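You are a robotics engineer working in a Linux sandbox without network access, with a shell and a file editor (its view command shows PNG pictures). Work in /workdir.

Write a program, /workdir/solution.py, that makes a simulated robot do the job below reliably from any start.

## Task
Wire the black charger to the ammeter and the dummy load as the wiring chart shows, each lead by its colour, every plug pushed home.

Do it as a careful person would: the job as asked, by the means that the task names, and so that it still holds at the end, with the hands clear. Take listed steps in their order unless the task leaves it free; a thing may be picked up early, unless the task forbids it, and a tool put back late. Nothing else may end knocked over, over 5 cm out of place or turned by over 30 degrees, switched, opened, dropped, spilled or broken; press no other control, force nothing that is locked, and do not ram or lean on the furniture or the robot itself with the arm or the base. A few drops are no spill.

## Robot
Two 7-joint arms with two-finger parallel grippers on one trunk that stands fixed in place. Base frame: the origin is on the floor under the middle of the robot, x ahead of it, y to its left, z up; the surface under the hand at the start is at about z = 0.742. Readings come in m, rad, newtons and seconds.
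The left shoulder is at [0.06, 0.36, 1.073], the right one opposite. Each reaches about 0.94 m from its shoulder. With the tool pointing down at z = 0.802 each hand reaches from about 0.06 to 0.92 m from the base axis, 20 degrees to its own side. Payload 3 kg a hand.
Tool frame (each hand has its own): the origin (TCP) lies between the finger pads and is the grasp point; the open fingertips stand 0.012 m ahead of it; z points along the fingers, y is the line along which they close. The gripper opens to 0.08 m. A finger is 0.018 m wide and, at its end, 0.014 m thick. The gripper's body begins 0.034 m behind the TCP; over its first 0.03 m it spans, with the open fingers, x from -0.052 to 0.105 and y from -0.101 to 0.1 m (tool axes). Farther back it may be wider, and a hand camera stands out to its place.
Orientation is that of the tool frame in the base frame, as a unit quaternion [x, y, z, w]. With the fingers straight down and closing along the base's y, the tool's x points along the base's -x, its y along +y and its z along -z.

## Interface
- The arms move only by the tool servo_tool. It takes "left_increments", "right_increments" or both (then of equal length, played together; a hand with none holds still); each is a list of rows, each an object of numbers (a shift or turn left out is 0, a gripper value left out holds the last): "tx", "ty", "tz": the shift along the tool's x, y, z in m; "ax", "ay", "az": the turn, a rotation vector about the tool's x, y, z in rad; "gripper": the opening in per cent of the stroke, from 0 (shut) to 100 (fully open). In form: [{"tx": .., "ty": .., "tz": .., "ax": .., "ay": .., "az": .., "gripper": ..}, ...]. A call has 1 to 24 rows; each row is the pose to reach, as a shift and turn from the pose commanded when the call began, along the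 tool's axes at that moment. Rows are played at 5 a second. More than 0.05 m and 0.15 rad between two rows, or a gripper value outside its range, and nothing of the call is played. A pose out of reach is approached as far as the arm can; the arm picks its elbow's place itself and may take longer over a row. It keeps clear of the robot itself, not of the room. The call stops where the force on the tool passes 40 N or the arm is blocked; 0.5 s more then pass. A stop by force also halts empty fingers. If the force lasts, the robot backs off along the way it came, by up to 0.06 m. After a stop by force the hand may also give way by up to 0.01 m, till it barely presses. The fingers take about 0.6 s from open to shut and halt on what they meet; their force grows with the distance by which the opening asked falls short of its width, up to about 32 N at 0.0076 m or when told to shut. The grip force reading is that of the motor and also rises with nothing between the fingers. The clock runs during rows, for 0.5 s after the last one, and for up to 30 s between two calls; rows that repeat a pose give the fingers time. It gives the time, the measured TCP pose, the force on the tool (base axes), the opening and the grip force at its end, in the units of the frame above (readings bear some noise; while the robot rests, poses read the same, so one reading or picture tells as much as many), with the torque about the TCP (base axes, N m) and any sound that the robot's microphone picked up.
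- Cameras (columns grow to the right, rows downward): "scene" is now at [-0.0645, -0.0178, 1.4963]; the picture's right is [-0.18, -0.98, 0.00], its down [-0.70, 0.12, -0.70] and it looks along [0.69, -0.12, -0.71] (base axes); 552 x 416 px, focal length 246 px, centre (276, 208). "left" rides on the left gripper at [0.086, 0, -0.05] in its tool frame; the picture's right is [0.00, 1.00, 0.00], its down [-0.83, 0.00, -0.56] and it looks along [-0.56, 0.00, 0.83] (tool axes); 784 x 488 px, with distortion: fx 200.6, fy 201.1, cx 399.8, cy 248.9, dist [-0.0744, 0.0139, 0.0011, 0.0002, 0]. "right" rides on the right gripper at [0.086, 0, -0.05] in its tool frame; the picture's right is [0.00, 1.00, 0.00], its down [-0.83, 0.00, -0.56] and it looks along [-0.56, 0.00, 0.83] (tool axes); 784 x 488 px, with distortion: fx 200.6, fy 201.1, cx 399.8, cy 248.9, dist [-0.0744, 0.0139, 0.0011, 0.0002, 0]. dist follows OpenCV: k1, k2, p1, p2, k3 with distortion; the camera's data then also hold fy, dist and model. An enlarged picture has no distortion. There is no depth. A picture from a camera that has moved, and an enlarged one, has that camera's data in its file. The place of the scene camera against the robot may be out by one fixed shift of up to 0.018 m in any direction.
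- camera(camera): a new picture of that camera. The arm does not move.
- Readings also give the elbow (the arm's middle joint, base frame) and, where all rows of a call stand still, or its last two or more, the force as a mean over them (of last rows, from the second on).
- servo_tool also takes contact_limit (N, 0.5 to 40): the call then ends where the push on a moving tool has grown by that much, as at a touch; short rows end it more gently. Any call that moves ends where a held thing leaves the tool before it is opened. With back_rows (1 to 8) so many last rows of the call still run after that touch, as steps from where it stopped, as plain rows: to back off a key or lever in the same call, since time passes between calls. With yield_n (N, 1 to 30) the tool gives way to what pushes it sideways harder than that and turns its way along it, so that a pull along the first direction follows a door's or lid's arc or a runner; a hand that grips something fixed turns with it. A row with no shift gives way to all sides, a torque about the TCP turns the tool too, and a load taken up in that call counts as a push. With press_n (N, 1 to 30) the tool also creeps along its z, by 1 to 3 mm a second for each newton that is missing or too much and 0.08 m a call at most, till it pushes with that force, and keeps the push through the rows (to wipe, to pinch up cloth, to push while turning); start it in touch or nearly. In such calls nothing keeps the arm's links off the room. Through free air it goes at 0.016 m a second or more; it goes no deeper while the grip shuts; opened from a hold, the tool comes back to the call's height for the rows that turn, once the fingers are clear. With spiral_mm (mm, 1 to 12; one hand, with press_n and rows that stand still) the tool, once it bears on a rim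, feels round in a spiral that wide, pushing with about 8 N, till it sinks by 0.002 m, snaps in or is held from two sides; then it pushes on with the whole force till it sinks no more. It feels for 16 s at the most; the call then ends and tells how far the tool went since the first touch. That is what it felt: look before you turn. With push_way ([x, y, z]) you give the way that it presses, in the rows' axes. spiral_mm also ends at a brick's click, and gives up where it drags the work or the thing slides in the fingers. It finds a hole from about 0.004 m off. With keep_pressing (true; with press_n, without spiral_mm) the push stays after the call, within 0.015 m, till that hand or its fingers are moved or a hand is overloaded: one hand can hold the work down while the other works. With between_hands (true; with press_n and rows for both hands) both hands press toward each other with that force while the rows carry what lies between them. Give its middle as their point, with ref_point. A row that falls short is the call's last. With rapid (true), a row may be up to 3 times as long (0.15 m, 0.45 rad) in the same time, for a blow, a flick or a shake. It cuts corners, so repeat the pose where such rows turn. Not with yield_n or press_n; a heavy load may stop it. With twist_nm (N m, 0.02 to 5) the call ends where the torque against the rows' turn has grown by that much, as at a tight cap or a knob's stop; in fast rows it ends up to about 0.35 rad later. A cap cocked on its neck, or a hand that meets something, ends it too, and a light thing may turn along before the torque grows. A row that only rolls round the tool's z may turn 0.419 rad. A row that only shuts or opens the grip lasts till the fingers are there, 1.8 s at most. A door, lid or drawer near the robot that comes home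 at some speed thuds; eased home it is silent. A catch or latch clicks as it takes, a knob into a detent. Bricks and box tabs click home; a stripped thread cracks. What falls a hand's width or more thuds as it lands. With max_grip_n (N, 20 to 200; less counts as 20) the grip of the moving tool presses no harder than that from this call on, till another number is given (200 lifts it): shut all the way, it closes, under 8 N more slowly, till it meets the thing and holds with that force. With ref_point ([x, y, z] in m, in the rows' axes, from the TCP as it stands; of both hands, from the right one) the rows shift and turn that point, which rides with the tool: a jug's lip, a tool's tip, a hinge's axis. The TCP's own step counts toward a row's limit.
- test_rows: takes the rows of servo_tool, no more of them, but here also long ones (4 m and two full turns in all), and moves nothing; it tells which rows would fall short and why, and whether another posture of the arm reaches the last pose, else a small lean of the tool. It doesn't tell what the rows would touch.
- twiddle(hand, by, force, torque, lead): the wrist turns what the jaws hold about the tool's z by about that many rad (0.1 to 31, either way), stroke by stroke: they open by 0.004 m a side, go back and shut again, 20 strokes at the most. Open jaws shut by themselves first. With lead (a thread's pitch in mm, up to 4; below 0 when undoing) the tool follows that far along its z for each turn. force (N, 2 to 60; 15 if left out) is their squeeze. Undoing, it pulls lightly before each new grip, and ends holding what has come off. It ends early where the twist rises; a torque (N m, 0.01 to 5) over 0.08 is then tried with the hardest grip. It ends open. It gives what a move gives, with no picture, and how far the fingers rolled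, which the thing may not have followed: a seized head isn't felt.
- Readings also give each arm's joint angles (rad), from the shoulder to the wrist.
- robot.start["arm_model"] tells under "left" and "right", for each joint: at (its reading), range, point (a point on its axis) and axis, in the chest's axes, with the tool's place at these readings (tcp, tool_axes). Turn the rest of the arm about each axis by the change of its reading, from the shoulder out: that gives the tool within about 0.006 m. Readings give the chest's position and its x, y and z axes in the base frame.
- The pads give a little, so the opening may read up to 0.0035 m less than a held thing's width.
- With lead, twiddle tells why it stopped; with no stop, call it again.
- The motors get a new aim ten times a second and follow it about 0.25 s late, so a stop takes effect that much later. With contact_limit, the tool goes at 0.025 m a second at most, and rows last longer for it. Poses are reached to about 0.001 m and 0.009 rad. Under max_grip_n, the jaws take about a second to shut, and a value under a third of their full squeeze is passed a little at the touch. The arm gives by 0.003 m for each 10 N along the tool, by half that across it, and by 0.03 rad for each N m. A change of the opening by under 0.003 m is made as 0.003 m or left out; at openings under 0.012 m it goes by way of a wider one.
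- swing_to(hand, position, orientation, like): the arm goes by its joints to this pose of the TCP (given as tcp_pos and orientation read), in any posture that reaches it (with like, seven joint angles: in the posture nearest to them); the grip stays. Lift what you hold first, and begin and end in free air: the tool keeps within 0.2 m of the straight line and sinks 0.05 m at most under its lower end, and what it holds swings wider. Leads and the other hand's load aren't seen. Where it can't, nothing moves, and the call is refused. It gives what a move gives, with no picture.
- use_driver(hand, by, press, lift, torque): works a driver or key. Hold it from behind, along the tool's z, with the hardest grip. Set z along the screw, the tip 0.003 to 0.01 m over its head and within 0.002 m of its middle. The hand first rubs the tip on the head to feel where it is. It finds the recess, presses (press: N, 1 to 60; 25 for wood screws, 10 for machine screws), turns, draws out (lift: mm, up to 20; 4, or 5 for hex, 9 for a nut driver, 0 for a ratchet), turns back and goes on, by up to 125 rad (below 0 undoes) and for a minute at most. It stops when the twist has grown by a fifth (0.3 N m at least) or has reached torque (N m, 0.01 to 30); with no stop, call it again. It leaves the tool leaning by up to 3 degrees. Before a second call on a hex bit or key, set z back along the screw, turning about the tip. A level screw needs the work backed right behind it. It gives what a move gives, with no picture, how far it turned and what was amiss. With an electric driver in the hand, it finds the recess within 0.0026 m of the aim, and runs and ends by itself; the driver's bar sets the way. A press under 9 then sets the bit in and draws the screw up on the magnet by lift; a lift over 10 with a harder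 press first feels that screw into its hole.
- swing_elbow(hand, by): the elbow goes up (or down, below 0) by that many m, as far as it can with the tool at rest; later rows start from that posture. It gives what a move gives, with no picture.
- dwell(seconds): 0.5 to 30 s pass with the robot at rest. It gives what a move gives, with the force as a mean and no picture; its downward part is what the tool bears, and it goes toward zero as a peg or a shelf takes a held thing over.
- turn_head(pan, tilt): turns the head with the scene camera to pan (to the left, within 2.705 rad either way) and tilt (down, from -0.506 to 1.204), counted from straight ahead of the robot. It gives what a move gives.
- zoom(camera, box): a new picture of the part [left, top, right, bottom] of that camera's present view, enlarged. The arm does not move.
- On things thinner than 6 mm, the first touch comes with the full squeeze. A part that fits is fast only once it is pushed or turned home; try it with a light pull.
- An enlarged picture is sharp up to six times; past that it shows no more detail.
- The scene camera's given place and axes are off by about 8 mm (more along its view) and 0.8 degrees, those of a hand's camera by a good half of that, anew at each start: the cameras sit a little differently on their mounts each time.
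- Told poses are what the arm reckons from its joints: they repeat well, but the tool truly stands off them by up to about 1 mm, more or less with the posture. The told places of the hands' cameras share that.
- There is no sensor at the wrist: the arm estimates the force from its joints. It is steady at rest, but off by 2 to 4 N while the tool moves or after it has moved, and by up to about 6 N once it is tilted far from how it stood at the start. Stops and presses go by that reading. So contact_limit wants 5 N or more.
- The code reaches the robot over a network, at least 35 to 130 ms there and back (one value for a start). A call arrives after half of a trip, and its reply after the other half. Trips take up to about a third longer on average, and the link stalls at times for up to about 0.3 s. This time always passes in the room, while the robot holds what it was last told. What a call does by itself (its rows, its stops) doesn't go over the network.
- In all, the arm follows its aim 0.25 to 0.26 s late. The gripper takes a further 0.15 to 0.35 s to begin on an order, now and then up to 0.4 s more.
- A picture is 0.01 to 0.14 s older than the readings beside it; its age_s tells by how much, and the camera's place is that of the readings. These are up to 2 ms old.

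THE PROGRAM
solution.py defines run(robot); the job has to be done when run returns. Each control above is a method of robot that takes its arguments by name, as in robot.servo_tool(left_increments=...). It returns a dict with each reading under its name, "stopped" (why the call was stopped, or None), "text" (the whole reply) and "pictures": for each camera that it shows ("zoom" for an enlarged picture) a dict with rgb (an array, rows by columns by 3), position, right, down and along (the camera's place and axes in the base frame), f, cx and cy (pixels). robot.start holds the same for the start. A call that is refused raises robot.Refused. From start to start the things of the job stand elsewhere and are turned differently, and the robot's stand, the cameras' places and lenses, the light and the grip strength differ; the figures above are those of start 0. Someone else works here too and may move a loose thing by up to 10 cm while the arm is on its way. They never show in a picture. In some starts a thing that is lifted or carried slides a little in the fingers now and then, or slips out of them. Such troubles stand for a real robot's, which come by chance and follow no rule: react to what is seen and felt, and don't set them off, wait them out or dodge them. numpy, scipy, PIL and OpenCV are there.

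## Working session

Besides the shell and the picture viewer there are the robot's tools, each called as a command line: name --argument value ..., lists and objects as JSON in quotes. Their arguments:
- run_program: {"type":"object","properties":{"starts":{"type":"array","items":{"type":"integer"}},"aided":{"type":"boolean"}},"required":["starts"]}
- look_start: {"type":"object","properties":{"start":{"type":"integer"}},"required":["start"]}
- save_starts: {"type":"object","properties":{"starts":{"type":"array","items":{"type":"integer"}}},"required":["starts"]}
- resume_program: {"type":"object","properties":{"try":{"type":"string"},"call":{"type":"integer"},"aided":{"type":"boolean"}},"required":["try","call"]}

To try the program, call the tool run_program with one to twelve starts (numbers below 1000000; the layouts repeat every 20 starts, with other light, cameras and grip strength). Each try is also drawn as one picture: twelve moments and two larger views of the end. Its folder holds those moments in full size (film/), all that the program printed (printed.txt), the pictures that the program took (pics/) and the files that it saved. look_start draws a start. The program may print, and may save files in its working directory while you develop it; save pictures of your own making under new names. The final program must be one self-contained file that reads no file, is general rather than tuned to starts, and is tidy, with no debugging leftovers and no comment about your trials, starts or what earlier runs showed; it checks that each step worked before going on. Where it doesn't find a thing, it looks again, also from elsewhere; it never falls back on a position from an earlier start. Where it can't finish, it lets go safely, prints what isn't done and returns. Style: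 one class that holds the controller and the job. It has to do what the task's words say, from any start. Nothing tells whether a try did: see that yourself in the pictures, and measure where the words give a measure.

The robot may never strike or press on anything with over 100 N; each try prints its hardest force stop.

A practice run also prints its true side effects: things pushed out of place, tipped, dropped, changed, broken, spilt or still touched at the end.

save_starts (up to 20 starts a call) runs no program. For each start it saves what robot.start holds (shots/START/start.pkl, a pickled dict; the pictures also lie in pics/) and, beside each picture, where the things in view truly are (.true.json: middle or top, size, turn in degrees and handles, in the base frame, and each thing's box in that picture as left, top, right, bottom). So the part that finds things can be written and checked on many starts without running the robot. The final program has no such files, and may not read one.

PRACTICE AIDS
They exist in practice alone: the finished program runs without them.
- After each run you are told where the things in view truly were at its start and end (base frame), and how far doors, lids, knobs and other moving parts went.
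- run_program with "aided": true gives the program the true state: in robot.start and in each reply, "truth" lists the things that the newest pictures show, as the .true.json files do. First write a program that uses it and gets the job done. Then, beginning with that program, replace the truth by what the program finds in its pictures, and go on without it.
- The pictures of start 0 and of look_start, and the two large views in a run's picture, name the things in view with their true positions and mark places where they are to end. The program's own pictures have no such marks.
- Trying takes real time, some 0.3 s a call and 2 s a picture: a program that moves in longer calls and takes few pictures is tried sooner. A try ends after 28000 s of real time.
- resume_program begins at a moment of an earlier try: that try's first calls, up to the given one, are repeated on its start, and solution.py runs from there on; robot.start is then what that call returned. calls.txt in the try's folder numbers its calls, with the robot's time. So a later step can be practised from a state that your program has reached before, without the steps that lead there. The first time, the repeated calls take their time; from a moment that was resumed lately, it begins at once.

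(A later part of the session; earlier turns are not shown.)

```bash
cd /workdir; cat dev/p_vision.py | sed -n 1,330p
```

```text
    # ------------------------------------------------------------------ pictures

    def view_of(self, hand, picture):
        """A hand camera's picture with the pose that the arm tells for it."""
        axes = np.stack([picture[k] for k in ("right", "down", "along")], 1)
        return Rec(hand=hand, rgb=np.asarray(picture["rgb"], np.float32),
                   told_at=np.array(picture["position"], float), told_axes=Rotation.from_matrix(axes).as_matrix(),
                   focal=np.array([picture["f"], picture.get("fy", picture["f"])]),
                   centre=np.array([picture["cx"], picture["cy"]]),
                   dist=np.array(picture.get("dist", np.zeros(5)), float), opening=self.opening(hand))

    def eye(self, view, mount=None):
        """Place and axes of the camera, corrected by the measured error of its mount."""
        mount = self.mount[view.hand] if mount is None else mount
        return (view.told_at + view.told_axes @ mount[:3],
                view.told_axes @ Rotation.from_rotvec(mount[3:]).as_matrix())

    def project(self, view, points, mount=None):
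        at, axes = self.eye(view, mount)
        q = (np.asarray(points, float) - at) @ axes
        depth = np.maximum(q[..., 2], 0.25 * np.hypot(q[..., 0], q[..., 1]) + 1e-6)
        x, y = q[..., 0] / depth, q[..., 1] / depth
        k1, k2, p1, p2, k3 = view.dist
        r2 = x * x + y * y
        gain = 1 + r2 * (k1 + r2 * (k2 + r2 * k3))
        u = x * gain + 2 * p1 * x * y + p2 * (r2 + 2 * x * x)
        v = y * gain + p1 * (r2 + 2 * y * y) + 2 * p2 * x * y
        return np.stack([u, v], -1) * view.focal + view.centre - 0.5

    def point_at_height(self, view, pixel, z):
        at, axes = self.eye(view)
        flat = (np.asarray(pixel, float) + 0.5 - view.centre) / view.focal
        x, y = cv2.undistortPointsIter(flat.reshape(1, 1, 2), np.eye(3), view.dist, None, None, (3, 50, 1e-9))[0, 0]
        ray = axes @ [x, y, 1.0]
        return at + ray * (z - at[2]) / min(ray[2], -1e-3)

    def tool_in(self, view):
        """The tool's pose at the moment of a picture."""
        axes = view.told_axes @ self.nominal_axes[view.hand].T
        return view.told_at - axes @ self.nominal_at[view.hand], axes

    def standing_things(self, view):
        """Mask of the pixels that the cases and the seated plugs cover."""
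        solids = []
        for device, place in self.places.items():
            width, depth, height = DEVICES[device].size
            corners = np.stack(np.meshgrid([0, depth], np.linspace(-width / 2, width / 2, 4), [0, height]), -1).reshape(-1, 3)
            solids.append(np.append(place[:2], TABLE) + corners @ self.plug_axes(place[3]).T)
        for plug in (self.seated_plug(*key) for key in self.seated):
            solids.append(plug.at + (np.vstack(self.plug_solids()[:2]) * [1, 1.2, 1.2]) @ self.plug_axes(plug.yaw).T)
        return self.silhouettes(view, solids)

    def silhouettes(self, view, solids):
        mask = np.zeros(view.rgb.shape[:2], np.uint8)
        for solid in solids:
            cv2.fillConvexPoly(mask, cv2.convexHull(np.round(self.project(view, solid)).astype(np.int32)), 1)
        return mask

    def own_parts(self, view):
        """Mask of the pixels that the hand's own fingers and body cover."""
        at, axes = self.tool_in(view)
        half = view.opening / 2
        parts = [[(x, y, -0.034) for x in (-0.02, 0.02) for y in np.linspace(-0.1, 0.1, 9)]
                 + [(0.03, y, -0.09) for y in (-0.1, 0, 0.1)]]
        for side in (-1, 1):
            parts.append([(x, side * (half + y), z) for x in (-0.011, 0.011) for y in (-0.001, 0.016) for z in (0.013, -0.012)])
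            parts.append([(x, side * (half + y), z) for x in (-0.012, 0.012)
                          for y, z in ((0.004, -0.01), (0.017, -0.005), (0.004, -0.036), (0.03, -0.036))])
        return self.silhouettes(view, [at + np.array(part) @ axes.T for part in parts])

    def sample(self, view, points):
        """The colours in which a grid of points appears, and which of the points are in sight."""
        pixels = self.project(view, points).astype(np.float32)
        rgb = cv2.remap(view.rgb, pixels, None, cv2.INTER_LINEAR, borderMode=cv2.BORDER_REPLICATE)
        hidden = cv2.remap(self.own_parts(view), pixels, None, cv2.INTER_NEAREST, borderValue=1)
        return rgb, hidden == 0

    def tint(self, view, rgb, colour):
        """How strongly each pixel has a lead's colour, from 0 to 1."""
        r, g, b = np.moveaxis(rgb * self.white[view.hand], -1, 0)
        total = r + g + b + 25
        if colour == "red":
            strength = (r - np.maximum(g, b) - 0.8 * np.abs(g - b)) / total / 0.32
        elif colour == "yellow":
            strength = (np.minimum(r, 1.15 * g) - b - 2 * np.maximum(r - 1.4 * g, 0) - 2 * np.maximum(g - r, 0)) / total / 0.32
        else:
            strength = (g - np.maximum(r, b)) / total / 0.2
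        return np.clip(strength, 0, 1)

    def balance_white(self, view):
        """Takes the grey mat under the hand as neutral."""
        at, _ = self.eye(view)
        grid = np.stack(np.meshgrid(np.linspace(0.38, 0.58, 60), at[1] + np.linspace(-0.15, 0.15, 60), TABLE), -1)[:, :, 0]
        rgb, seen = self.sample(view, grid)
        mat = np.median(rgb[seen], axis=0)
        self.white[view.hand] = np.clip(mat.mean() / mat, 0.8, 1.25).astype(np.float32)
        self.mat_light[view.hand] = float(mat.mean())

    # ------------------------------------------------------------------ devices

    @staticmethod
    def heading(yaw):
        return np.array([np.cos(yaw), np.sin(yaw), 0.0])

    def socket(self, device, colour, place=None):
        """Middle of a socket's mouth; a device's place is x, y, z of its panel's middle and its yaw."""
        place = self.places[device] if place is None else place
        return place[:3] + DEVICES[device].sockets[colour] * self.heading(place[3] + np.pi / 2)

    def ring_blobs(self, view, colour):
        """Points at socket height where a patch of about a ring's size and colour shows."""
        mask = (self.tint(view, cv2.GaussianBlur(view.rgb, (0, 0), 0.6), colour) > 0.4) & (self.own_parts(view) == 0)
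        _, _, stats, centres = cv2.connectedComponentsWithStats(mask.astype(np.uint8))
        points = []
        for (_, _, width, _, area), centre in zip(stats[1:], centres[1:]):
            point = self.point_at_height(view, centre, TABLE + SOCKET_HEIGHT)
            across = np.linalg.norm(self.point_at_height(view, centre + [width, 0], point[2]) - point)
            if area >= 4 and 0.008 < across < 0.026 and 0.4 < point[0] < 1.0 and abs(point[1]) < 0.65:
                points.append(point)
        return points

    def find_ring(self, view, near, yaw, reach):
        """The best concentric pattern on a panel near a point: its middle and how clean it is (0 to 1)."""
        step = 0.0002 if reach < 0.006 else 0.0003
        side = self.heading(yaw + np.pi / 2)
        edge = int(0.0098 / step)
        ticks = np.arange(-int(reach / step) - edge, int(reach / step) + edge + 1) * step
        rgb, seen = self.sample(view, near + ticks[None, :, None] * side + ticks[:, None, None] * UP)
        rgb = np.sqrt(rgb)
        radius = np.hypot(*np.mgrid[-edge:edge + 1, -edge:edge + 1]) * step

        def sums(image, kernel):
            return cv2.filter2D(image, -1, kernel.astype(np.float32))[edge:-edge, edge:-edge]

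        disc = radius < 0.0098
        mean_part = (sums(rgb, disc) ** 2).sum(-1) / disc.sum()
        spread = sums((rgb ** 2).sum(-1), disc) - mean_part
        bounds = (0, 0.0021, 0.0031, RING_RADIUS, 0.0098)
        zones = [(radius >= a) & (radius < b) for a, b in zip(bounds, bounds[1:])]
        explained = sum((sums(rgb, zone) ** 2).sum(-1) / zone.sum() for zone in zones) - mean_part
        score = explained / (spread + 0.01 * disc.sum())
        score[sums((~seen).astype(np.float32), radius < RING_RADIUS) > 0.5] = 0
        row, col = np.unravel_index(score.argmax(), score.shape)
        if min(row, col) == 0 or max(row, col) == len(score) - 1:
            return near, 0.0

        def peak(a, b, c):
            return 0.5 * (a - c) / min(a - 2 * b + c, -1e-9)

        middle = (len(score) - 1) / 2
        across = col - middle + peak(*score[row, col - 1:col + 2])
        up = row - middle + peak(*score[row - 1:row + 2, col])
        return near + step * (across * side + up * UP), float(score[row, col])

    def panel_marks(self, view, place, margin=0):
        """The white lettering and the screws of the charger's panel, seen square on, with a margin in cells."""
        across, up = (np.arange(-low - margin, high + margin + 1) * MARK_CELL for low, high in ((120, 120), (54, 72)))
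        rgb, seen = self.sample(view, place[:3] + across[None, :, None] * self.heading(place[3] + np.pi / 2) + up[:, None, None] * UP)
        light = cv2.GaussianBlur(np.sqrt(rgb.min(-1)), (0, 0), 1.0)
        return np.clip(cv2.morphologyEx(light, cv2.MORPH_TOPHAT, np.ones((11, 11))) - 0.5, 0, 3) * seen

    def track_panel(self, view, place):
        """The place, near a given one, at which the charger's panel shows as it did at first, and how well it does."""
        for margin, turns in ((80, np.arange(-24, 25, 3)), (12, np.arange(-3, 3.1, 1)), (4, np.arange(-0.9, 1, 0.3))):
            matches = []
            for turn in rad(turns):
                marks = self.panel_marks(view, place + [0, 0, 0, turn], margin)
                matches.append((*cv2.minMaxLoc(cv2.matchTemplate(marks, self.first_marks, cv2.TM_CCOEFF_NORMED))[1::2], turn))
            score, cell, turn = max(matches)
            across, up = (np.array(cell) - margin) * MARK_CELL
            pixel = self.project(view, place[:3] + across * self.heading(place[3] + turn + np.pi / 2) + up * UP)
            place = np.append(self.point_at_height(view, pixel, place[2]), place[3] + turn)
        return place, score

    def spot_charger(self, view, place):
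        """The charger's rough place, sought ever farther from where it last stood, or None."""
        for dx, dy in product((0, -0.05, 0.05), (0, -0.07, 0.07)) if self.first_marks is not None else ():
            found, score = self.track_panel(view, place + [dx, dy, 0, 0])
            if score > 0.45:
                return found
        return self.spot_device(view, "charger")

    def spot_device(self, view, device):
        """A device's place from the pattern of its coloured rings, or None."""
        sockets = DEVICES[device].sockets
        first, second = [c for c in sockets if c != "black"]
        best, best_score = None, 0.4
        for a in self.ring_blobs(view, first):
            for b in self.ring_blobs(view, second):
                yaw = np.arctan2(b[0] - a[0], a[1] - b[1])
                if abs(np.linalg.norm(a - b) - (sockets[first] - sockets[second])) > 0.007 or abs(yaw) > rad(45):
                    continue
                middle = (a + b) / 2 - (sockets[first] + sockets[second]) / 2 * self.heading(yaw + np.pi / 2)
                place = np.append(middle, yaw)
                score = min(self.find_ring(view, self.socket(device, c, place), yaw, 0.005)[1] for c in (first, second))
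                if score > best_score:
                    best, best_score = place, score
        return best

    # ------------------------------------------------------------------ plugs

    @staticmethod
    def plug_solids():
        """Corner points of a plug's body, tail and pin, with x along the pin."""
        def section(x, half, flat):
            return [(x, s * a, t * b) for s in (-1, 1) for t in (-1, 1) for a, b in ((half, flat), (flat, half))]

        body = (section(0, FLAT, FLAT) + section(-CHAMFER, PLUG_HALF, FLAT)
                + section(CHAMFER - BODY, PLUG_HALF, FLAT) + section(-BODY, FLAT, FLAT))
        tail = section(-BODY, 0.004, 0.0017) + section(-BODY - TAIL, 0.0026, 0.0011)
        pin = section(0, 0.002, 0.0008) + section(PIN, 0.002, 0.0008)
        return np.array(body), np.array(tail), np.array(pin)

    def outline_distance(self, view, solid, pixels):
        """How many pixels outside the outline of a convex solid each pixel lies (negative inside)."""
        corners = self.project(view, solid)
        hull = corners[cv2.convexHull(corners.astype(np.float32), returnPoints=False)[:, 0]]
        edges = np.roll(hull, -1, 0) - hull
        normals = np.stack([edges[:, 1], -edges[:, 0]], 1) / (np.linalg.norm(edges, axis=1, keepdims=True) + 1e-9)
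        return (pixels @ normals.T - (hull * normals).sum(1)).max(1)

    def fit_plug(self, view, colour, at, yaw):
        """Fits the outline of a lying plug to a picture, leaving out what other leads hide. The plug that it
        gives has a doubt: the share of it that doesn't match."""
        solids = self.plug_solids()
        start, spread = np.array([*at[:2], yaw]), np.array([0.005, 0.005, 0.3])
        free = self.own_parts(view) == 0
        plug = Rec(colour=colour, at=np.array([*at[:2], TABLE + PLUG_HALF]), yaw=yaw, doubt=1.0, sure=False)
        ground = self.ground_light(view, plug)
        scale = view.focal[0] / max((at - self.eye(view)[0]) @ self.eye(view)[1][:, 2], 0.02)
        z = np.zeros(3)

        def outside(z, solid, pixels):
            x = start + z * spread
            return self.outline_distance(view, [x[0], x[1], TABLE + PLUG_HALF] + solid @ self.plug_axes(x[2]).T, pixels)

        for blur in (0.0015, 0.0005):
            corners = self.project(view, plug.at + np.vstack(solids) @ self.plug_axes(plug.yaw).T)
            low = np.maximum(corners.min(0) - 0.01 * scale, 0).astype(int)
            high = np.minimum(corners.max(0) + 0.01 * scale, np.array(free.shape[::-1]) - 1).astype(int)
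            if (high - low).min() < 6:
                return plug
            soft = max(blur * scale, 0.6)
            layers = self.own_and_other(view, view.rgb[low[1]:high[1], low[0]:high[0]], colour, ground)
            stride = max(1, int(0.0008 * scale))
            pixels = np.stack(np.meshgrid(np.arange(low[0], high[0], stride), np.arange(low[1], high[1], stride)), -1).reshape(-1, 2)
            stub = solids[1] * [1, 1.5, 1.5] - [TAIL + 0.002, 0, 0]
            body, tail, pin, cable = (outside(z, solid, pixels) / scale for solid in (*solids, stub))
            near = np.minimum(body, tail)
            keep = (near < 0.0015 + 3 * blur) & ((np.minimum(pin, cable) > 0) | (near < 0)) & free[pixels[:, 1], pixels[:, 0]]
            if (near[keep] < 0).sum() < max(0.4 * (near < 0).sum(), 12):
                return plug
            pixels = pixels[keep]
            shown, other = (cv2.GaussianBlur(layer, (0, 0), max(soft - 0.5, 0.3))[::stride, ::stride].reshape(-1)[keep]
                            for layer in layers)
            weight = np.clip(1 - 2 * other, 0, 1)

            def cover(z):
                return 0.5 - 0.5 * np.tanh(np.minimum(outside(z, solids[0], pixels), outside(z, solids[1], pixels)) / soft * 0.8)

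            def residual(z):
                return np.append((cover(z) - shown) * weight * 30 / np.sqrt(len(shown)), 0.3 * z)

            z = least_squares(residual, z + 1e-3, jac=self.slope(residual), max_nfev=12).x
            plug.at[:2], plug.yaw = start[:2] + z[:2] * spread[:2], self.wrap(start[2] + z[2] * spread[2])
        covered = cover(z)
        plug.doubt = float((np.abs(covered - shown) @ weight + 0.4 * covered @ (1 - weight)) / (covered.sum() + 1e-6))
        return plug

    @staticmethod
    def slope(function, step=0.01):
        """Jacobian of a function by forward differences of a fixed size."""
        def jacobian(z):
            here = function(z)
            return np.stack([(function(z + step * e) - here) / step for e in np.eye(len(z))], 1)
        return jacobian

    def likeness(self, view, rgb, colour, ground):
        """Like tint, but black too, which is judged against the brightness of the ground around it."""
        if colour != "black":
            return np.clip((self.tint(view, rgb, colour) - 0.15) / 0.7, 0, 1)
        light = (rgb * self.white[view.hand]).max(-1)
        coloured = np.max([self.tint(view, rgb, c) for c in CHART if c != "black"], 0)
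        return (np.clip((0.62 - light / (ground + 1)) / 0.24, 0, 1) * np.clip(2 - 4 * coloured, 0, 1)).astype(np.float32)

    def own_and_other(self, view, rgb, colour, ground):
        """How far pixels have one lead's colour, and how far they have that of another lead instead."""
        shown = {c: self.likeness(view, rgb, c, ground) for c in CHART}
        own = shown.pop(colour)
        return own, np.maximum(np.max(list(shown.values()), 0) - own, 0)

    @staticmethod
    def plug_axes(yaw, pitch=0.0):
        return Rotation.from_euler("ZY", [yaw, -pitch]).as_matrix()

    def along(self, plug, back):
        """The point of a plug's axis that lies so far behind its shoulder."""
        return plug.at - np.multiply.outer(back, self.heading(plug.yaw))

    def middle(self, plug):
        return self.along(plug, BODY / 2)

    def top_view(self, views, middle, half):
        """The bench seen from straight above, a millimetre to a cell; later views take the place of earlier ones.
        For each cell it holds the likeness to each lead's colour, and how far each lead, shadows apart, covers it."""
        xs, ys = (middle[k] + np.arange(-half[k], half[k], 0.001) for k in (0, 1))
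        grid = np.stack(np.meshgrid(xs, ys, TABLE + 0.005, indexing="ij"), -1)[:, :, 0]
        rgb, seen = self.sample(views[0], grid)
        for view in views[1:]:
            sharper, within = self.sample(view, grid)
            rgb[within] = sharper[within]
        pixels = self.project(views[0], grid).astype(np.float32)
        seen &= cv2.remap(self.standing_things(views[0]), pixels, None, cv2.INTER_NEAREST) == 0
        light = cv2.GaussianBlur((rgb * self.white[views[0].hand]).max(-1), (0, 0), 1.5)
        ground = cv2.morphologyEx(light, cv2.MORPH_CLOSE, cv2.getStructuringElement(cv2.MORPH_ELLIPSE, (29, 29)))
        shown = {colour: self.likeness(views[0], rgb, colour, ground) * seen for colour in CHART}
        cover = {colour: np.minimum(2 * layer, 1) for colour, layer in shown.items()}
        cover["black"] = np.minimum(2 * cv2.blur(np.clip(5 * shown["black"] - 4, 0, 1), (3, 3)), 1)
        cover["unseen"] = np.where(seen & (ground > 0.35 * np.median(ground[seen])), 0, 0.5)
        return Rec(views=views, corner=grid[0, 0], rgb=rgb, seen=seen, shown=shown, cover=cover)

    def clutter(self, points, but=()):
        """How far cables or other things cover some points of the bench, from 0 to 1, leaving out some layers."""
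        cells = np.clip(np.round((points - self.bench.corner)[..., :2] * 1000).astype(int), 0, np.array(self.bench.seen.shape) - 1)
        layers = [layer[cells[..., 0], cells[..., 1]] for name, layer in self.bench.cover.items() if name not in but]
        return float(np.max(layers, 0).mean())

    def clutter_round(self, at, yaw, but=()):
        """How far the ground that a plug and the fingers need at a spot is covered."""
        return self.clutter(at + np.mgrid[-0.05:0.025:0.003, -0.03:0.031:0.003, 0:1].reshape(3, -1).T @ self.plug_axes(yaw).T, but)
```

```bash
cd /workdir; awk '{print}' runs/047_start45/printed.txt | sed -n '/^\[ *5[5-9][0-9]\./,/^\[ *7[4-9][0-9]\./p' | cut -c1-220 | head -70; cat dev/lv.py; cat dev/pk.py
```

```text
[ 555.6] look 0 r(0.490,-0.122,70|0.08 e3) g(0.424,-0.042,-88|0.05 e2) g(0.378,-0.042,-89|0.05 e2) []
[ 555.6] MOVE wire red right charger c2.81 [[0.483, -0.142, 70.0, 27.0, 0.0], [0.595, 0.1, 1.0, 27.0, 0.0]] v68 stuck  3s
[ 562.8]   landing -0.040 clutter 0.07 thr 0.00
[ 575.9]   picked err [-1.7 -0.3] hold [ 22.0044 -12.6     27.1531] w 0.0121 grip 23.1
[ 592.3]   hold [ 22.  -12.6  27.2] > unclear err [-17.8   0.    0.4] w 0.012
[ 598.5]    * the right tool went since the first touch: [0.014, 0.0001, -0.0026] | stopped in row 5 (right hand): it sank and bears again, or is held from two sides @feel_in
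[ 607.9]    * stopped in row 2 (right hand): the force on the tool passed its limit at 40 N (the readings are from after the @push_home
[ 611.9]   INSERT False [-0.2  0.3 -6.4] 10/2@-0.5 18/3@-0.5 29/6@-0.5 29/1@-0.4 32/2@-0.4 5/1@-0.3 28/5@-0.1 5/-1@-0.1 1/-1@-0.2
[ 615.5]   hold [ 22.  -12.6  27.2] > unclear err [ 2.6  4.5 88.9] w 0.0121
Trying again: the red plug didn't go into the charger
[ 620.3]    * stopped in row 22 (right hand): the force on the tool changed by as much as was asked @recover
[ 636.4]    swing [0.96, 0.194, -0.026, 1.873, 0.003, 1.075, 0.934]
[ 642.0] look 0 r(0.536,0.116,-17|0.12 e4) g(0.378,-0.042,-89|0.05 e2) g(0.431,-0.041,-80|0.08 e2) []
[ 642.0] MOVE wire red right charger c0.69 [[0.516, 0.123, -17.0, 27.0, 0.0], [0.595, 0.1, 1.0, 27.0, 0.0]] v77 stuck  2s
[ 649.0]   landing 0.000 clutter 0.00 thr 0.00
[ 658.2]   WIDTH 0.0169 23.2 [0.5139 0.1217 0.761 ]
[ 661.2]   picked err [-1.3  0.1] hold [ 21.9195 -12.5     26.9919] w 0.0169 grip 22.5
[ 667.8]   hold [ 21.9 -12.5  27. ] > unclear err [ 0.9 -4.  16.7] w 0.0169
[ 672.7]    * the right tool went since the first touch: [0.0043, 0.0016, -0.0045] @feel_in
[ 694.2]   INSERT False [-9.6  0.4 -3.6] 10/2@-9.5 18/3@-9.3 5/-1@-9.5 1/-0@-9.6
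[ 697.5]   hold [ 21.9 -12.5  27. ] > [ 22.  -10.3  30. ] err [ 3.9 -2.9 30.8] w 0.0123
[ 702.6]    * the right tool went since the first touch: [0.0002, -0.0007, 0.0008] @feel_in
[ 727.4]   INSERT False [ 5.4 -1.5 -5.3] 11/0@-9.1 18/2@-8.0 19/1@-5.2 15/-1@-0.3 13/-1@5.6 4/-1@5.4 3/1@5.4
Trying again: the red plug didn't go into the charger
[ 736.0]    * stopped in row 23 (right hand): the force on the tool changed by as much as was asked @recover
[ 753.6] look 0 r(0.522,0.169,-17|0.12 e2) g(0.377,-0.043,-90|0.05 e2) g(0.432,-0.027,-76|0.07 e2) []
import sys,pickle,time,glob,re
exec(open('/workdir/solution.py').read().split('import pickle, time, traceback')[0])
np.set_printoptions(precision=4, suppress=True, linewidth=220)
class Fake:
    Refused=Exception
    def __init__(s,n): s.start=pickle.load(open(f'/workdir/shots/{n%20}/start.pkl','rb'))
_F={}
def lv(f):
    d=pickle.load(open(f,'rb')); n=int(re.search(r'start(\d+)',f).group(1))%20
    if n not in _F: _F[n]=Fake(n)
    j=Wiring(_F[n]); v=Rec(**d['view']); v.rgb=cv2.imdecode(np.frombuffer(v.rgb,np.uint8),1)[...,::-1].astype(np.float32)
    j.mount=d['mount']; j.white=d['white']; j.places=d['places']; j.seated=d['seated']; j.nominal_at,j.nominal_axes=d['nominal']
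    j.mat_light=d.get('mat_light',j.mat_light); j.reading=dict(j.reading,**d['reading'])
    return j,v,d
def bgr(v): return np.ascontiguousarray(v.rgb[...,::-1].astype(np.uint8))
def draw(j,v,im,at,axes,col=(255,0,255),s=1):
    for so in j.plug_solids():
        h=cv2.convexHull(((j.project(v,at+so@axes.T)+0.5)*s*16-8).astype(np.int32)); cv2.polylines(im,[h],True,col,1,cv2.LINE_AA,4)
def sheet(ims,out,cols=3,W=520,names=None):
    ims=[cv2.resize(i,None,fx=W/i.shape[1],fy=W/i.shape[1],interpolation=cv2.INTER_AREA if W<i.shape[1] else cv2.INTER_CUBIC) for i in ims]
    H=max(i.shape[0] for i in ims); S=np.zeros(((len(ims)+cols-1)//cols*H,cols*W,3),np.uint8)
    for k,i in enumerate(ims):
        if names: cv2.putText(i,names[k],(3,14),0,0.5,(255,0,255),1)
        S[k//cols*H:k//cols*H+i.shape[0],k%cols*W:k%cols*W+min(W,i.shape[1])]=i[:,:W]
    cv2.imwrite(out,S)
def V(run,pat='*'):
    return sorted(glob.glob(f'/workdir/runs/{run}/v{pat}.pkl'))
if __name__=='__main__':
    # lv.py run cols W n n n
    run=sys.argv[1]; fs=[V(run,'%03d_*'%int(n))[0] for n in sys.argv[4:]]
    sheet([bgr(lv(f)[1]) for f in fs],'/workdir/pics/s.png',int(sys.argv[2]),int(sys.argv[3]),[f.split('/')[-1][:-4] for f in fs])
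def crop(run,n,p,m=0.1,j0=None):
    f=V(run,'%03d_*'%n)[0]; j,v,d=lv(f)
    c=j.project(v,p); r=np.abs(j.project(v,np.array(p)+[0,m,0])-c).max()
    im=cv2.getRectSubPix(bgr(v),(int(2*r),int(1.4*r)),(float(c[0]),float(c[1])))[::-1,::-1]
    return np.ascontiguousarray(np.clip((im/255.)**0.6*255,0,255).astype(np.uint8))
import sys
from lv import *
fs=V(sys.argv[1],'*peek*'); sheet([np.ascontiguousarray(np.clip((bgr(lv(f)[1])[::-1,::-1]/255.)**0.7*255,0,255).astype(np.uint8)) for f in fs],'/workdir/pics/s.png',3,520,[f.split('/')[-1][:4] for f in fs])
```

```bash
cd /workdir; cat dev/p_vision.py | sed -n 331,590p; cat dev/tail_dev.py
```

```text
    def follow_cable(self, view, colour, start, yaw):
        """The direction, near a yaw, in which a thin line of a colour leaves a point, and how clear it is (0 to 1)."""
        angles, lengths = np.meshgrid(yaw + rad(np.arange(-72, 73, 3)), np.linspace(0.006, 0.03, 13))
        along = np.stack([np.cos(angles), np.sin(angles), 0 * angles], -1)
        (left, _), (line, seen), (right, _) = (self.sample(view, start + lengths[..., None] * along + aside * np.cross(UP, along))
                                               for aside in (-0.005, 0, 0.005))
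        way = self.white[view.hand] * CABLE_TINT[colour]
        ridge = np.minimum((line - left) @ way, (line - right) @ way)
        strength = np.clip(ridge / (0.2 * np.median(left + right) / 2 + 3), 0, 1) * seen
        loose = cv2.dilate(strength, np.ones((1, 5))).mean(0)
        return angles[0, np.argmax(loose + strength.mean(0))], float(loose.max())

    def has_cable(self, view, plug):
        return self.follow_cable(view, plug.colour, self.along(plug, BODY + TAIL) - 0.003 * UP, plug.yaw + np.pi)[1]

    def trace_cable(self, plug):
        """Points of a plug's cable, every 2 cm from its tail on, as far as it shows clearly. Where the plug
        itself is unclear, the cable is sought all round it."""
        def trace(yaw):
            points = [self.middle(plug) + (BODY / 2 + TAIL) * self.heading(yaw) - 0.003 * UP]
            for _ in range(7):
                yaw, clear = self.follow_cable(self.best_view(points[-1]), plug.colour, points[-1], yaw)
                if clear < 0.5:
                    break
                points.append(points[-1] + 0.02 * self.heading(yaw))
            return points[1:]

        return max((trace(plug.yaw + rad(turn)) for turn in ((180, 145, 215, 0, 35, -35) if plug.doubt > 0.25 else (180,))), key=len)

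    def edge_crossing(self, colour):
        """A point at which a cable lies just inside the bench's front edge, and its yaw there; or None."""
        edge = np.array([self.panel_line()[0] - APRON, self.bench.corner[1], TABLE + 0.002])
        row = int((edge[0] + 0.015 - self.bench.corner[0]) * 1000)
        shown = cv2.blur(self.bench.cover[colour][row:row + 3], (5, 3))[1]
        start = edge + [0.015, shown.argmax() / 1000, 0]
        yaw, clear = self.follow_cable(self.best_view(start), colour, start, 0.0)
        return (start + 0.012 * self.heading(yaw), yaw) if min(shown.max(), clear) > 0.5 else None

    def runs_under_charger(self, colour):
        """Whether a loose lead meets the charger's front edge between its feet. Black wouldn't show there."""
        if colour == "black" or len(self.free_sockets(colour)) < 2:
            return False
        place = self.places["charger"]
        edge = np.append(place[:2], TABLE + 0.002)
        grid = edge + np.mgrid[-0.004:-0.0005:0.001, -0.06:0.06:0.001, 0:1][..., 0].transpose(1, 2, 0) @ self.plug_axes(place[3]).T
        view = self.best_view(edge)
        rgb, seen = self.sample(view, grid)
        shows = ((self.tint(view, rgb, colour) > 0.3) & seen).any(0)
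        return np.trim_zeros(~shows).size - (~shows).sum() >= 3

    def find_handle(self):
        """The middle and yaw of the nut spinner's handle, which is black between two yellow ends, or None."""
        thick = cv2.erode((self.bench.shown["yellow"] > 0.3).astype(np.uint8), cv2.getStructuringElement(cv2.MORPH_ELLIPSE, (11, 11)))
        view, ends = self.bench.views[0], []
        for col, row in cv2.connectedComponentsWithStats(thick)[3][1:]:
            pixel = self.project(view, self.bench.corner + np.array([row, col, 0]) * 0.001)
            ends.append(self.point_at_height(view, pixel, TABLE + HANDLE_RADIUS))
        for a, b in product(ends, ends):
            if a[0] < b[0] and 0.7 < np.linalg.norm(b - a) / HANDLE_LENGTH < 1:
                if self.sample(view, np.linspace(a, b, 11)[None, 3:8])[0].max() < 0.7 * self.mat_light[view.hand]:
                    return Rec(at=(a + b) / 2, yaw=np.arctan2(*(b - a)[1::-1]))
        return None

    def runs_under_handle(self, colour, handle):
        """Whether a loose lead shows right up to the side of a handle that faces the work."""
        if handle is None or colour == "black" or len(self.free_sockets(colour)) < 2:
            return False
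        along, aside = np.meshgrid(np.arange(-0.55, 0.55, 0.01) * HANDLE_LENGTH, -HANDLE_RADIUS - np.arange(0.004, 0.009, 0.001))
        grid = handle.at + np.stack([along, aside, 0 * along + 0.002 - HANDLE_RADIUS], -1) @ self.plug_axes(handle.yaw).T
        view = self.best_view(handle.at)
        rgb, seen = self.sample(view, grid)
        return ((self.tint(view, rgb, colour) > 0.3) & seen).sum(1).min() >= 2

    def best_view(self, point):
        """The sharpest of the top view's pictures that shows a point with its surroundings."""
        around = point + 0.05 * np.array([[(1, 0, 0), (0, 1, 0), (-1, 0, 0), (0, -1, 0)]])
        return next((view for view in self.bench.views[:0:-1] if self.sample(view, around)[1].all()), self.bench.views[0])

    def has_ends(self, view, plug):
        """How much more of the plug's colour shows at its tail than at its pin, from -1 to 1."""
        beyond, across = np.meshgrid(np.linspace(0.003, 0.008, 6), [-0.002, 0, 0.002])
        spots = np.vstack([beyond + 0.002, -BODY - beyond])[..., None] * [1, 0, 0] + np.vstack([across] * 2)[..., None] * [0, 1, 0]
        rgb = self.sample(view, plug.at + spots @ self.plug_axes(plug.yaw).T)[0]
        shown = self.likeness(view, rgb, plug.colour, self.ground_light(view, plug))
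        return float(shown[3:].mean() - shown[:3].mean())

    def surroundings(self, view, plug):
        along, across = np.meshgrid(np.linspace(-0.045, 0.02, 14), [-0.02, -0.016, -0.012, 0.012, 0.016, 0.02])
        points = plug.at + along[..., None] * self.heading(plug.yaw) + across[..., None] * self.heading(plug.yaw + np.pi / 2)
        return self.sample(view, points)[0] * self.white[view.hand]

    def ground_light(self, view, plug):
        return np.percentile(self.surroundings(view, plug).max(-1), 65)

    def on_bench(self, view, plug):
        """The share of a plug's surroundings that has the bench's pale, even colour."""
        rgb = self.surroundings(view, plug)
        pale = (np.ptp(rgb, axis=-1) < 0.25 * rgb.max(-1)) & (rgb.max(-1) > 0.45 * self.mat_light[view.hand])
        return float(pale.mean())

    def find_plugs(self, colour):
        """Whatever looks like a plug of a colour in the top view, the least doubtful first."""
        own = self.bench.shown[colour]
        other = np.max([layer for c, layer in self.bench.shown.items() if c != colour], 0)
        shown = np.maximum(own, other * np.clip(2.5 * cv2.blur(own, (13, 13)), 0, 0.8))
        core = cv2.blur(shown, (9, 9))
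        peaks = (core > 0.65) & (core >= cv2.dilate(core, np.ones((9, 9))))
        count, _, _, centres = cv2.connectedComponentsWithStats(cv2.dilate(peaks.astype(np.uint8), np.ones((3, 3))))
        found, tried = [], []
        for score, row, col, yaw in sorted((self.match_plug(shown, col, row) for col, row in centres[1:count]), reverse=True):
            centre = self.bench.corner + np.array([row, col, 0]) * 0.001
            if score < 0.35 or len(tried) == 8 or any(np.linalg.norm(centre - point) < 0.011 for point in tried):
                continue
            tried.append(centre)
            view = self.best_view(centre)
            plugs = [self.fit_plug(view, colour, centre + BODY / 2 * self.heading(a), a) for a in (yaw, yaw + np.pi)]
            for plug in plugs:
                plug.doubt += (0.15 * (1 - self.has_cable(view, plug)) + 0.15 * (1 - self.has_ends(view, plug))
                               + max(0.65 - self.on_bench(view, plug), 0))
            found.append(min(plugs, key=lambda p: p.doubt))
        return sorted(found, key=lambda p: p.doubt)

    @staticmethod
    def match_plug(shown, col, row):
        """Best place and yaw of a plug's body near a cell of a top view in millimetres, with its score."""
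        along, across = np.meshgrid(np.arange(-34, 35), np.arange(-23, 24), indexing="ij")
        a, b = along[10:-10, 8:-8], np.abs(across[10:-10, 8:-8])
        inside = (np.abs(a) <= 13) & (b <= 5)
        outside = ((b >= 11) & (np.abs(a) <= 18)) | ((np.abs(a) >= 20) & (b >= 5) & (b <= 8))
        kernel = (inside / inside.sum() - outside / outside.sum()).astype(np.float32)
        best = (-1.0, row, col, 0.0)
        for yaw in rad(np.arange(0, 180, 7.5)):
            c, s = np.cos(yaw), np.sin(yaw)
            turned = cv2.remap(shown, (col + s * along + c * across).astype(np.float32),
                               (row + c * along - s * across).astype(np.float32), cv2.INTER_LINEAR)
            _, score, _, (j, i) = cv2.minMaxLoc(cv2.matchTemplate(turned, kernel, cv2.TM_CCORR))
            best = max(best, (score, row + c * (i - 10) - s * (j - 8), col + s * (i - 10) + c * (j - 8), yaw))
        return best

    def outline_edges(self, view, at, axes):
        """The edges that make up a plug's outline in a picture, as pairs of points in the plug's frame."""
        edges = []
        for solid, shortest in zip(self.plug_solids(), (0.002, 0.005, 0.005)):
            hull = solid[cv2.convexHull(self.project(view, at + solid @ axes.T).astype(np.float32), returnPoints=False)[:, 0]]
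            for a, b in zip(hull, np.roll(hull, -1, 0)):
                length = np.linalg.norm(b - a)
                cuts = np.linspace(a, b, int(length / 0.007) + 2)
                edges += list(zip(cuts, cuts[1:])) if length > shortest else []
        return np.array(edges)

    def edge_steps(self, view, edges, reach):
        """The step of colour across each of some straight edges, given for many trial poses as pairs of points."""
        ends = self.project(view, edges)
        line = ends[..., 1, :] - ends[..., 0, :]
        normals = line[..., None, ::-1] * [1, -1] / (np.linalg.norm(line, axis=-1)[..., None, None] + 1e-6)
        pixels = np.linspace(ends[..., 0, :], ends[..., 1, :], 6, axis=-2)[..., 1:-1, :]
        image = cv2.GaussianBlur(np.sqrt(view.rgb), (0, 0), 0.6 * reach)
        one, other = (cv2.remap(image, (pixels + side * reach * normals).reshape(len(edges), -1, 2).astype(np.float32), None,
                                cv2.INTER_LINEAR, borderMode=cv2.BORDER_REPLICATE) for side in (-1, 1))
        return np.linalg.norm((one - other).reshape(len(edges), -1, 4, 3).mean(2), axis=-1)

    def fit_edges(self, view, at, axes, edges, spread, tries=16000):
        """Shifts and turns a plug, within a spread along and about its own axes, till the given edges lie on
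        steps of colour in a sharp picture. Gives its place, its axes and the mean strength of the steps."""
        middle = np.array([-BODY / 2, 0, 0])
        eye, eye_axes = self.eye(view)
        lengths = np.linalg.norm(np.diff(self.project(view, at + edges @ axes.T), axis=1)[:, 0], axis=1)
        scale = view.focal[0] / ((at + axes @ middle - eye) @ eye_axes[:, 2])
        best = np.zeros((1, 6))
        for share, stray, gap in ((1, 1, 0.0005), (0.25, 0.15, 0.0004), (0.2, 0.08, 0.0003), (0.12, 0.04, 0.0002),
                                  (0.1, 0.02, 0.00015)):
            count = int(share * tries)
            moves = best[self.random.integers(len(best), size=count)] + stray * self.random.uniform(-1, 1, (count, 6)) * spread
            turns = axes @ Rotation.from_rotvec(moves[:, 3:]).as_matrix()
            places = at + (middle + moves[:, :3]) @ axes.T
            moved = places[:, None] + (edges - middle).reshape(-1, 3) @ turns.transpose(0, 2, 1)
            scores = np.sqrt(self.edge_steps(view, moved.reshape(count, -1, 2, 3), max(gap * scale, 1.2))) @ lengths / lengths.sum()
            order = np.argsort(-scores)
            best = moves[order[:max(count // 100, 5)]]
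        return places[order[0]] - turns[order[0]] @ middle, turns[order[0]], float(scores[order[0]])

    def held_plug(self, tool, hold):
        """The shoulder's place and the axes of a plug in the hand."""
        level = tool[1] @ self.axes_of(np.array([0, 0, 0, 0, hold[2], 0])).T
        return tool[0] + level @ [hold[0], 0, hold[1]], level

    def read_hold(self, view, hold):
        """How a plug really lies in the hand, from a close picture of its back: the outline of its body gives
        its place, and the rims of its tail give its pitch. Also tells how clear the outline is."""
        def ring(x, corners):
            points = np.insert(np.array(corners, float), 0, x, axis=1)
            return np.stack([points[:-1], points[1:]], 1)

        a, b = PLUG_HALF + 0.0001, FLAT + 0.0001
        back = np.array([CHAMFER - BODY, 0, 0])
        outline = ring(back[0], [(a, b), (b, a), (0, a), (-b, a), (-a, b), (-a, 0),
                                 (-a, -b), (-b, -a), (0, -a), (b, -a), (a, -b), (a, 0), (a, b)])
        roll = rad(np.interp(view.opening, (0.0121, 0.0156, 0.0168, 0.0175), (0, 19, 29, 45))) * (view.opening > ON_EDGES)
        arc = np.array([(np.cos(t), np.sin(t)) for t in rad(np.arange(0, 181, 30))])
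        rims = np.vstack([ring(-BODY, 0.00445 * arc), ring(-BODY - TAIL, 0.00283 * arc)])
        tool = self.tool_in(view)
        expected = self.held_plug(tool, hold + [0.001, 0.001, 0])
        fits = [self.fit_edges(view, *expected, outline @ Rotation.from_euler("X", turn).as_matrix(),
                               [0.005, 0.003, 0.005, 0.04, 0, 0], tries=24000) for turn in {roll, -roll}]
        at, axes, score = max(fits, key=lambda fit: fit[2])
        pitches = rad(np.arange(-20, 20.1, 0.25))
        turns = axes @ Rotation.from_euler("Y", -pitches[:, None]).as_matrix()
        steps = self.edge_steps(view, at + axes @ back + np.einsum("nij,ekj->neki", turns, rims - back), 1.8)
        best = np.argmax(steps[:, :6].mean(1) * steps[:, 6:].mean(1))
        offset = turns[best].T @ (at + axes @ back - tool[0]) - back
        return np.array([offset[0], offset[2], hold[2] - pitches[best]]), score

    def tail_shows(self, view, colour, hold):
        """Whether no other lead hangs across the back of a held plug."""
        at, axes = self.held_plug(self.tool_in(view), hold)
        grid = np.stack(np.meshgrid([-BODY, -BODY - TAIL / 2], np.linspace(-0.004, 0.004, 9), np.linspace(-0.003, 0.0045, 9)), -1)
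        rgb = self.sample(view, at + grid.reshape(1, -1, 3) @ axes.T)[0]
        shown = {c: self.tint(view, rgb, c) > 0.3 for c in CHART if c != "black"}
        return shown.get(colour, ~np.any(list(shown.values()), 0)).mean() > 0.9

    def body_shows(self, view, plug):
        """The share of a plug's top that has its colour in a picture; what other leads hide counts half."""
        grid = np.stack(np.meshgrid(np.linspace(-0.026, -0.004, 12), np.linspace(-0.004, 0.004, 5), 0.005), -1)[:, :, 0]
        rgb = self.sample(view, plug.at + grid @ self.plug_axes(plug.yaw).T)[0]
        own, other = self.own_and_other(view, rgb, plug.colour, self.ground_light(view, plug))
        return float((own + other / 2).mean())

    def refine_plug(self, view, plug):
        """A lying plug's exact place in a close picture, or None if it isn't about where it was seen."""
        found = []
        for at, yaw in ((plug.at, plug.yaw), (plug.at - BODY * self.heading(plug.yaw), plug.yaw + np.pi)):
            axes = self.plug_axes(yaw)
            at, axes, score = self.fit_edges(view, at, axes, self.outline_edges(view, at, axes), [0.008, 0.007, 0, 0, 0, 0.25])
            fit = Rec(colour=plug.colour, at=at, yaw=np.arctan2(axes[1, 0], axes[0, 0]))
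            fit.score = score * (1 + 0.3 * self.has_ends(view, fit))
            if self.body_shows(view, fit) > 0.6:
                found.append(fit)
        return max(found, key=lambda fit: fit.score, default=None)

    @staticmethod
    def wrap(angle):
        return (angle + np.pi) % (2 * np.pi) - np.pi

    @staticmethod
    def box_distance(points, middle, yaw, half):
        """Distance of points from an upright box (negative inside)."""
        c, s = np.cos(yaw), np.sin(yaw)
        over = np.abs((points - middle) @ np.array([[c, -s, 0], [s, c, 0], [0, 0, 1]])) - half
        return np.linalg.norm(np.maximum(over, 0), axis=-1) + np.minimum(over.max(-1), 0)

    def case_distance(self, device, points):
        width, depth, height = DEVICES[device].size
        place = self.places[device]
        middle = np.append(place[:2], TABLE) + depth / 2 * self.heading(place[3])
        return self.box_distance(points, middle, place[3], np.array([depth / 2, width / 2, height]))



import pickle, time, traceback
np.set_printoptions(precision=4, suppress=True, linewidth=220)
class Dev(Wiring):
    nv = 0; truth = []; extra = {}
    def log(self, *a): print('[%6.1f]' % self.reading['time_s'], *a, flush=True)
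    def keep(self, tag, view, **extra):
        Dev.nv += 1
        d = dict(view.__dict__); d['rgb'] = cv2.imencode('.png', view.rgb.astype(np.uint8)[..., ::-1])[1].tobytes()
        pickle.dump(dict(view=d, mount=dict(self.mount), white=dict(self.white), mat_light=dict(self.mat_light), places=dict(self.places), seated=set(self.seated), truth=self.truth,
                         nominal=(self.nominal_at, self.nominal_axes), reading={k: v for k, v in self.reading.items() if k.startswith(('left', 'right'))}, **extra, **self.extra), open('v%03d_%s.pkl' % (Dev.nv, tag), 'wb'))
    def picture(self, hand):
        v = super().picture(hand); self.keep(self.tag, v); return v
    def close_up(self, hand, points, margin):
        v = super().close_up(hand, points, margin); self.keep(self.tag + 'Z', v, points=points); return v
    def __init__(self, robot):
        outer = self
        class R:
            Refused = robot.Refused; start = robot.start
            def __getattr__(s, n):
                def f(**k):
                    r = getattr(robot, n)(**k)
                    if n in ('camera', 'zoom'): outer.truth = r.get('truth', [])
                    if n == 'test_rows' and 'fall short' in r['text']: outer.log('   test:', r['text'][:150])
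                    if n == 'swing_to': outer.log('   swing', r[k['hand'] + '_joint angles'])
                    if n == 'servo_tool':
                        ex = [x for x in r['text'].split('\n') if not x.startswith(('left', 'right', 'chest', 'head', 'time', 'stops so far'))]
                        if ex: outer.log('   *', ' | '.join(x.split('; the commanded')[0][:110] for x in ex), '@' + next(f.name for f in traceback.extract_stack()[::-1] if f.name not in ('f', 'servo', 'move', 'nudge', 'lean')))
                    return r
                return f
        self.tag = 'x'
        super().__init__(R())
    def true_plugs(self, colour): return [t for t in self.truth if t['name'] == colour + ' banana plug']
    def err(self, p):
        T = self.true_plugs(p.colour); c = p.at - 0.0115 * self.heading(p.yaw)
        return min(((c - t['centre']) for t in T), key=np.linalg.norm)[:2] * 1000 if T else np.zeros(2)
    def move(self, hand, *path, **k):
        try: return super().move(hand, *path, **k)
        except Setback as e:
            if 'short' in str(e): self.log('   SHORT at', np.r_[self.here(hand)[:3], np.degrees(self.here(hand)[3:])].round(3), 'goal', np.r_[path[-1][:3], np.degrees(path[-1][3:])].round(3), self.reading[hand + '_joint angles'], [f.name for f in traceback.extract_stack()[-4:-1]])
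            raise
    def find_devices(self):
        self.tag = 'dev'; super().find_devices(); self.log('devices', self.places)
    def calibrate(self):
        self.tag = 'cal'; super().calibrate(); self.log('calibrated', self.places, self.mount)
        S = self.S; r = np.array([(self.project(s.view, self.socket(s.device, s.colour)) - s.pixel) * s.metres * 1000 for s in S])
        self.log('  n', len(S), 'rms mm', np.sqrt((r ** 2).mean(0)), 'max', np.abs(r).max())
    def adjust(self, S): self.S = S; super().adjust(S)
    def look_round(self, attempt=0):
        self.tag = 'ov'; super().look_round(attempt)
        self.log('look', attempt, ' '.join('%s(%.3f,%.3f,%d|%.2f e%.0f)' % (p.colour[0], *p.at[:2], np.degrees(p.yaw), p.doubt, np.linalg.norm(self.err(p))) for p in self.loose),
                 [(t['centre'], t['yaw']) for t in self.truth if t['name'] == 'tested charger'])
    def next_move(self):
        t = time.time(); m = super().next_move()
        if m: self.log('MOVE', m.act.__name__, m.plug.colour, m.hand, getattr(m, 'device', ''), 'c%.2f' % m.cost, [np.r_[p[:2].round(3), np.degrees(p[3:]).round()].tolist() for p in m.path], 'v%d' % Dev.nv, 'stuck', ''.join(p.colour[0] for p in self.stuck), '%.0fs' % (time.time() - t))
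        else: self.log('no move', 'v%d' % Dev.nv)
        return m
    def sight_charger(self, hand):
        b = self.places['charger'].copy(); p = super().sight_charger(hand)
        if self.differ(p, b): self.log('  CHARGER moved', ((p - b)[:2] * 1000).round(1), np.degrees(p - b)[3].round(1))
        return p
    def inspect(self, hand, plug, yaw, tol):
        self.tag = 'pick'; self.extra = dict(plug=dict(plug.__dict__)); super().inspect(hand, plug, yaw, tol)
    def grip(self, hand, opening):
        r = super().grip(hand, opening)
        if opening == 0 and not 0.0115 < self.opening(hand) < 0.013: self.log('  WIDTH', self.opening(hand), self.reading[hand + '_grasp_force'], self.here(hand)[:3])
        return r
    def pick(self, move):
        self.colour = move.plug.colour; h = super().pick(move)
        self.log('  picked', 'err', self.err(move.plug).round(1), 'hold', h * [1000, 1000, 57.3], 'w', self.opening(move.hand), 'grip', self.reading[move.hand + '_grasp_force'])
        return h
    def landing(self, plug, pose):
        o = super().landing(plug, pose); d = self.shifted(pose, o * self.heading(plug.yaw)); self.log('  landing %.3f clutter %.2f thr %.2f' % (o, self.finger_clutter(d, plug.colour), self.threading(d, plug.colour))); return o
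    def true_hold(self, hand, colour):
        pose = self.here(hand); T = self.true_plugs(colour)
        if not T: return None
        t = min(T, key=lambda t: np.linalg.norm(t['centre'] - pose[:3])); pitch = rad(t['tilt'] - 90)
        F = Rotation.from_euler('ZX', [pose[3], pose[5]]).as_matrix(); c = F.T @ (t['centre'] - pose[:3]); pitch /= np.cos(pose[5])
        sh = c + 0.0115 * np.array([np.cos(pitch), 0, np.sin(pitch)])
        return np.array([sh[0] * np.cos(pitch) + sh[2] * np.sin(pitch), -sh[0] * np.sin(pitch) + sh[2] * np.cos(pitch), pose[4] - pitch]), c[1]
    def measure_hold(self, hand, colour, hold):
        self.tag = 'hold'; self.extra = dict(hold=hold, colour=self.colour); K = np.array([1000, 1000, 57.3])
        r = super().measure_hold(hand, colour, hold); th = self.true_hold(hand, self.colour); h = hold if r is None else r
        self.log('  hold', (hold * K).round(1), '>', 'unclear' if r is None else (h * K).round(1), 'err', th and ((h - th[0]) * K).round(1), 'w', self.opening(hand))
        return r
    def lean(self, hand, push, rest):
        super().lean(hand, push, rest)
        if not hasattr(self, 'seat'): return
        F = Rotation.from_euler('Z', self.seat[3]).as_matrix()
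        self.leans.append('%.0f/%.0f@%.1f' % (*(F.T @ (rest - self.force(hand)))[:2], (F.T @ (self.here(hand) - self.seat)[:3])[0] * 1000))
    def push_home(self, hand, seat, rest):
        self.seat, self.leans = seat, []; home = super().push_home(hand, seat, rest); F = Rotation.from_euler('Z', seat[3]).as_matrix()
        self.log('  INSERT', home, (F.T @ (self.here(hand) - seat)[:3] * 1000).round(1), ' '.join(self.leans))
        return home
    def ways_out(self, hand):
        w = super().ways_out(hand); self.log('  WAYS OUT', len(w)); return w
    def run_rest(self):
        self.find_devices = self.calibrate = lambda: None; self.run()
    def lift_clear(self, hand, opening):
        super().lift_clear(hand, opening)
        if self.here(hand)[2] < TABLE + 0.19: self.log('  LOW after lift', self.here(hand)[:3], self.force(hand))
    def run(self):
        super().run(); self.log('END seated', len(self.seated))

def run(robot):
    try: Dev(robot).run()
    except KeyboardInterrupt: pass
    except Exception: print('\n'.join(l for l in traceback.format_exc().split('\n') if '^' not in l and '~~' not in l))
    print('\n' * 3000 + 'end')

def resumed(robot, run, n):
    import glob, re
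    d = pickle.load(open(glob.glob('/workdir/runs/%s/v%03d_*.pkl' % (run, n))[0], 'rb'))
    first = pickle.load(open('/workdir/shots/%d/start.pkl' % (int(re.search(r'start(\d+)', run).group(1)) % 20), 'rb'))
    now = robot.start
    class P:
        Refused = robot.Refused; start = dict(first, pictures={h: robot.camera(camera=h)['pictures'][h] for h in HANDS})
        def __getattr__(s, n): return getattr(robot, n)
    j = Dev(P()); j.reading = dict(first, **now)
    j.mount, j.white, j.mat_light, j.places, j.seated = d['mount'], d['white'], d['mat_light'], d['places'], d['seated']
    j.nominal_at, j.nominal_axes = d['nominal']
    for h in HANDS: j.aim[h] = np.zeros(6); j.aim[h] = j.here(h)
    return j

def guarded(f):
    def run(robot):
        try: f(robot)
        except Exception: print('\n'.join(l for l in traceback.format_exc().split('\n') if '^' not in l and '~~' not in l))
        print('\n' * 3000 + 'end')
    return run
```

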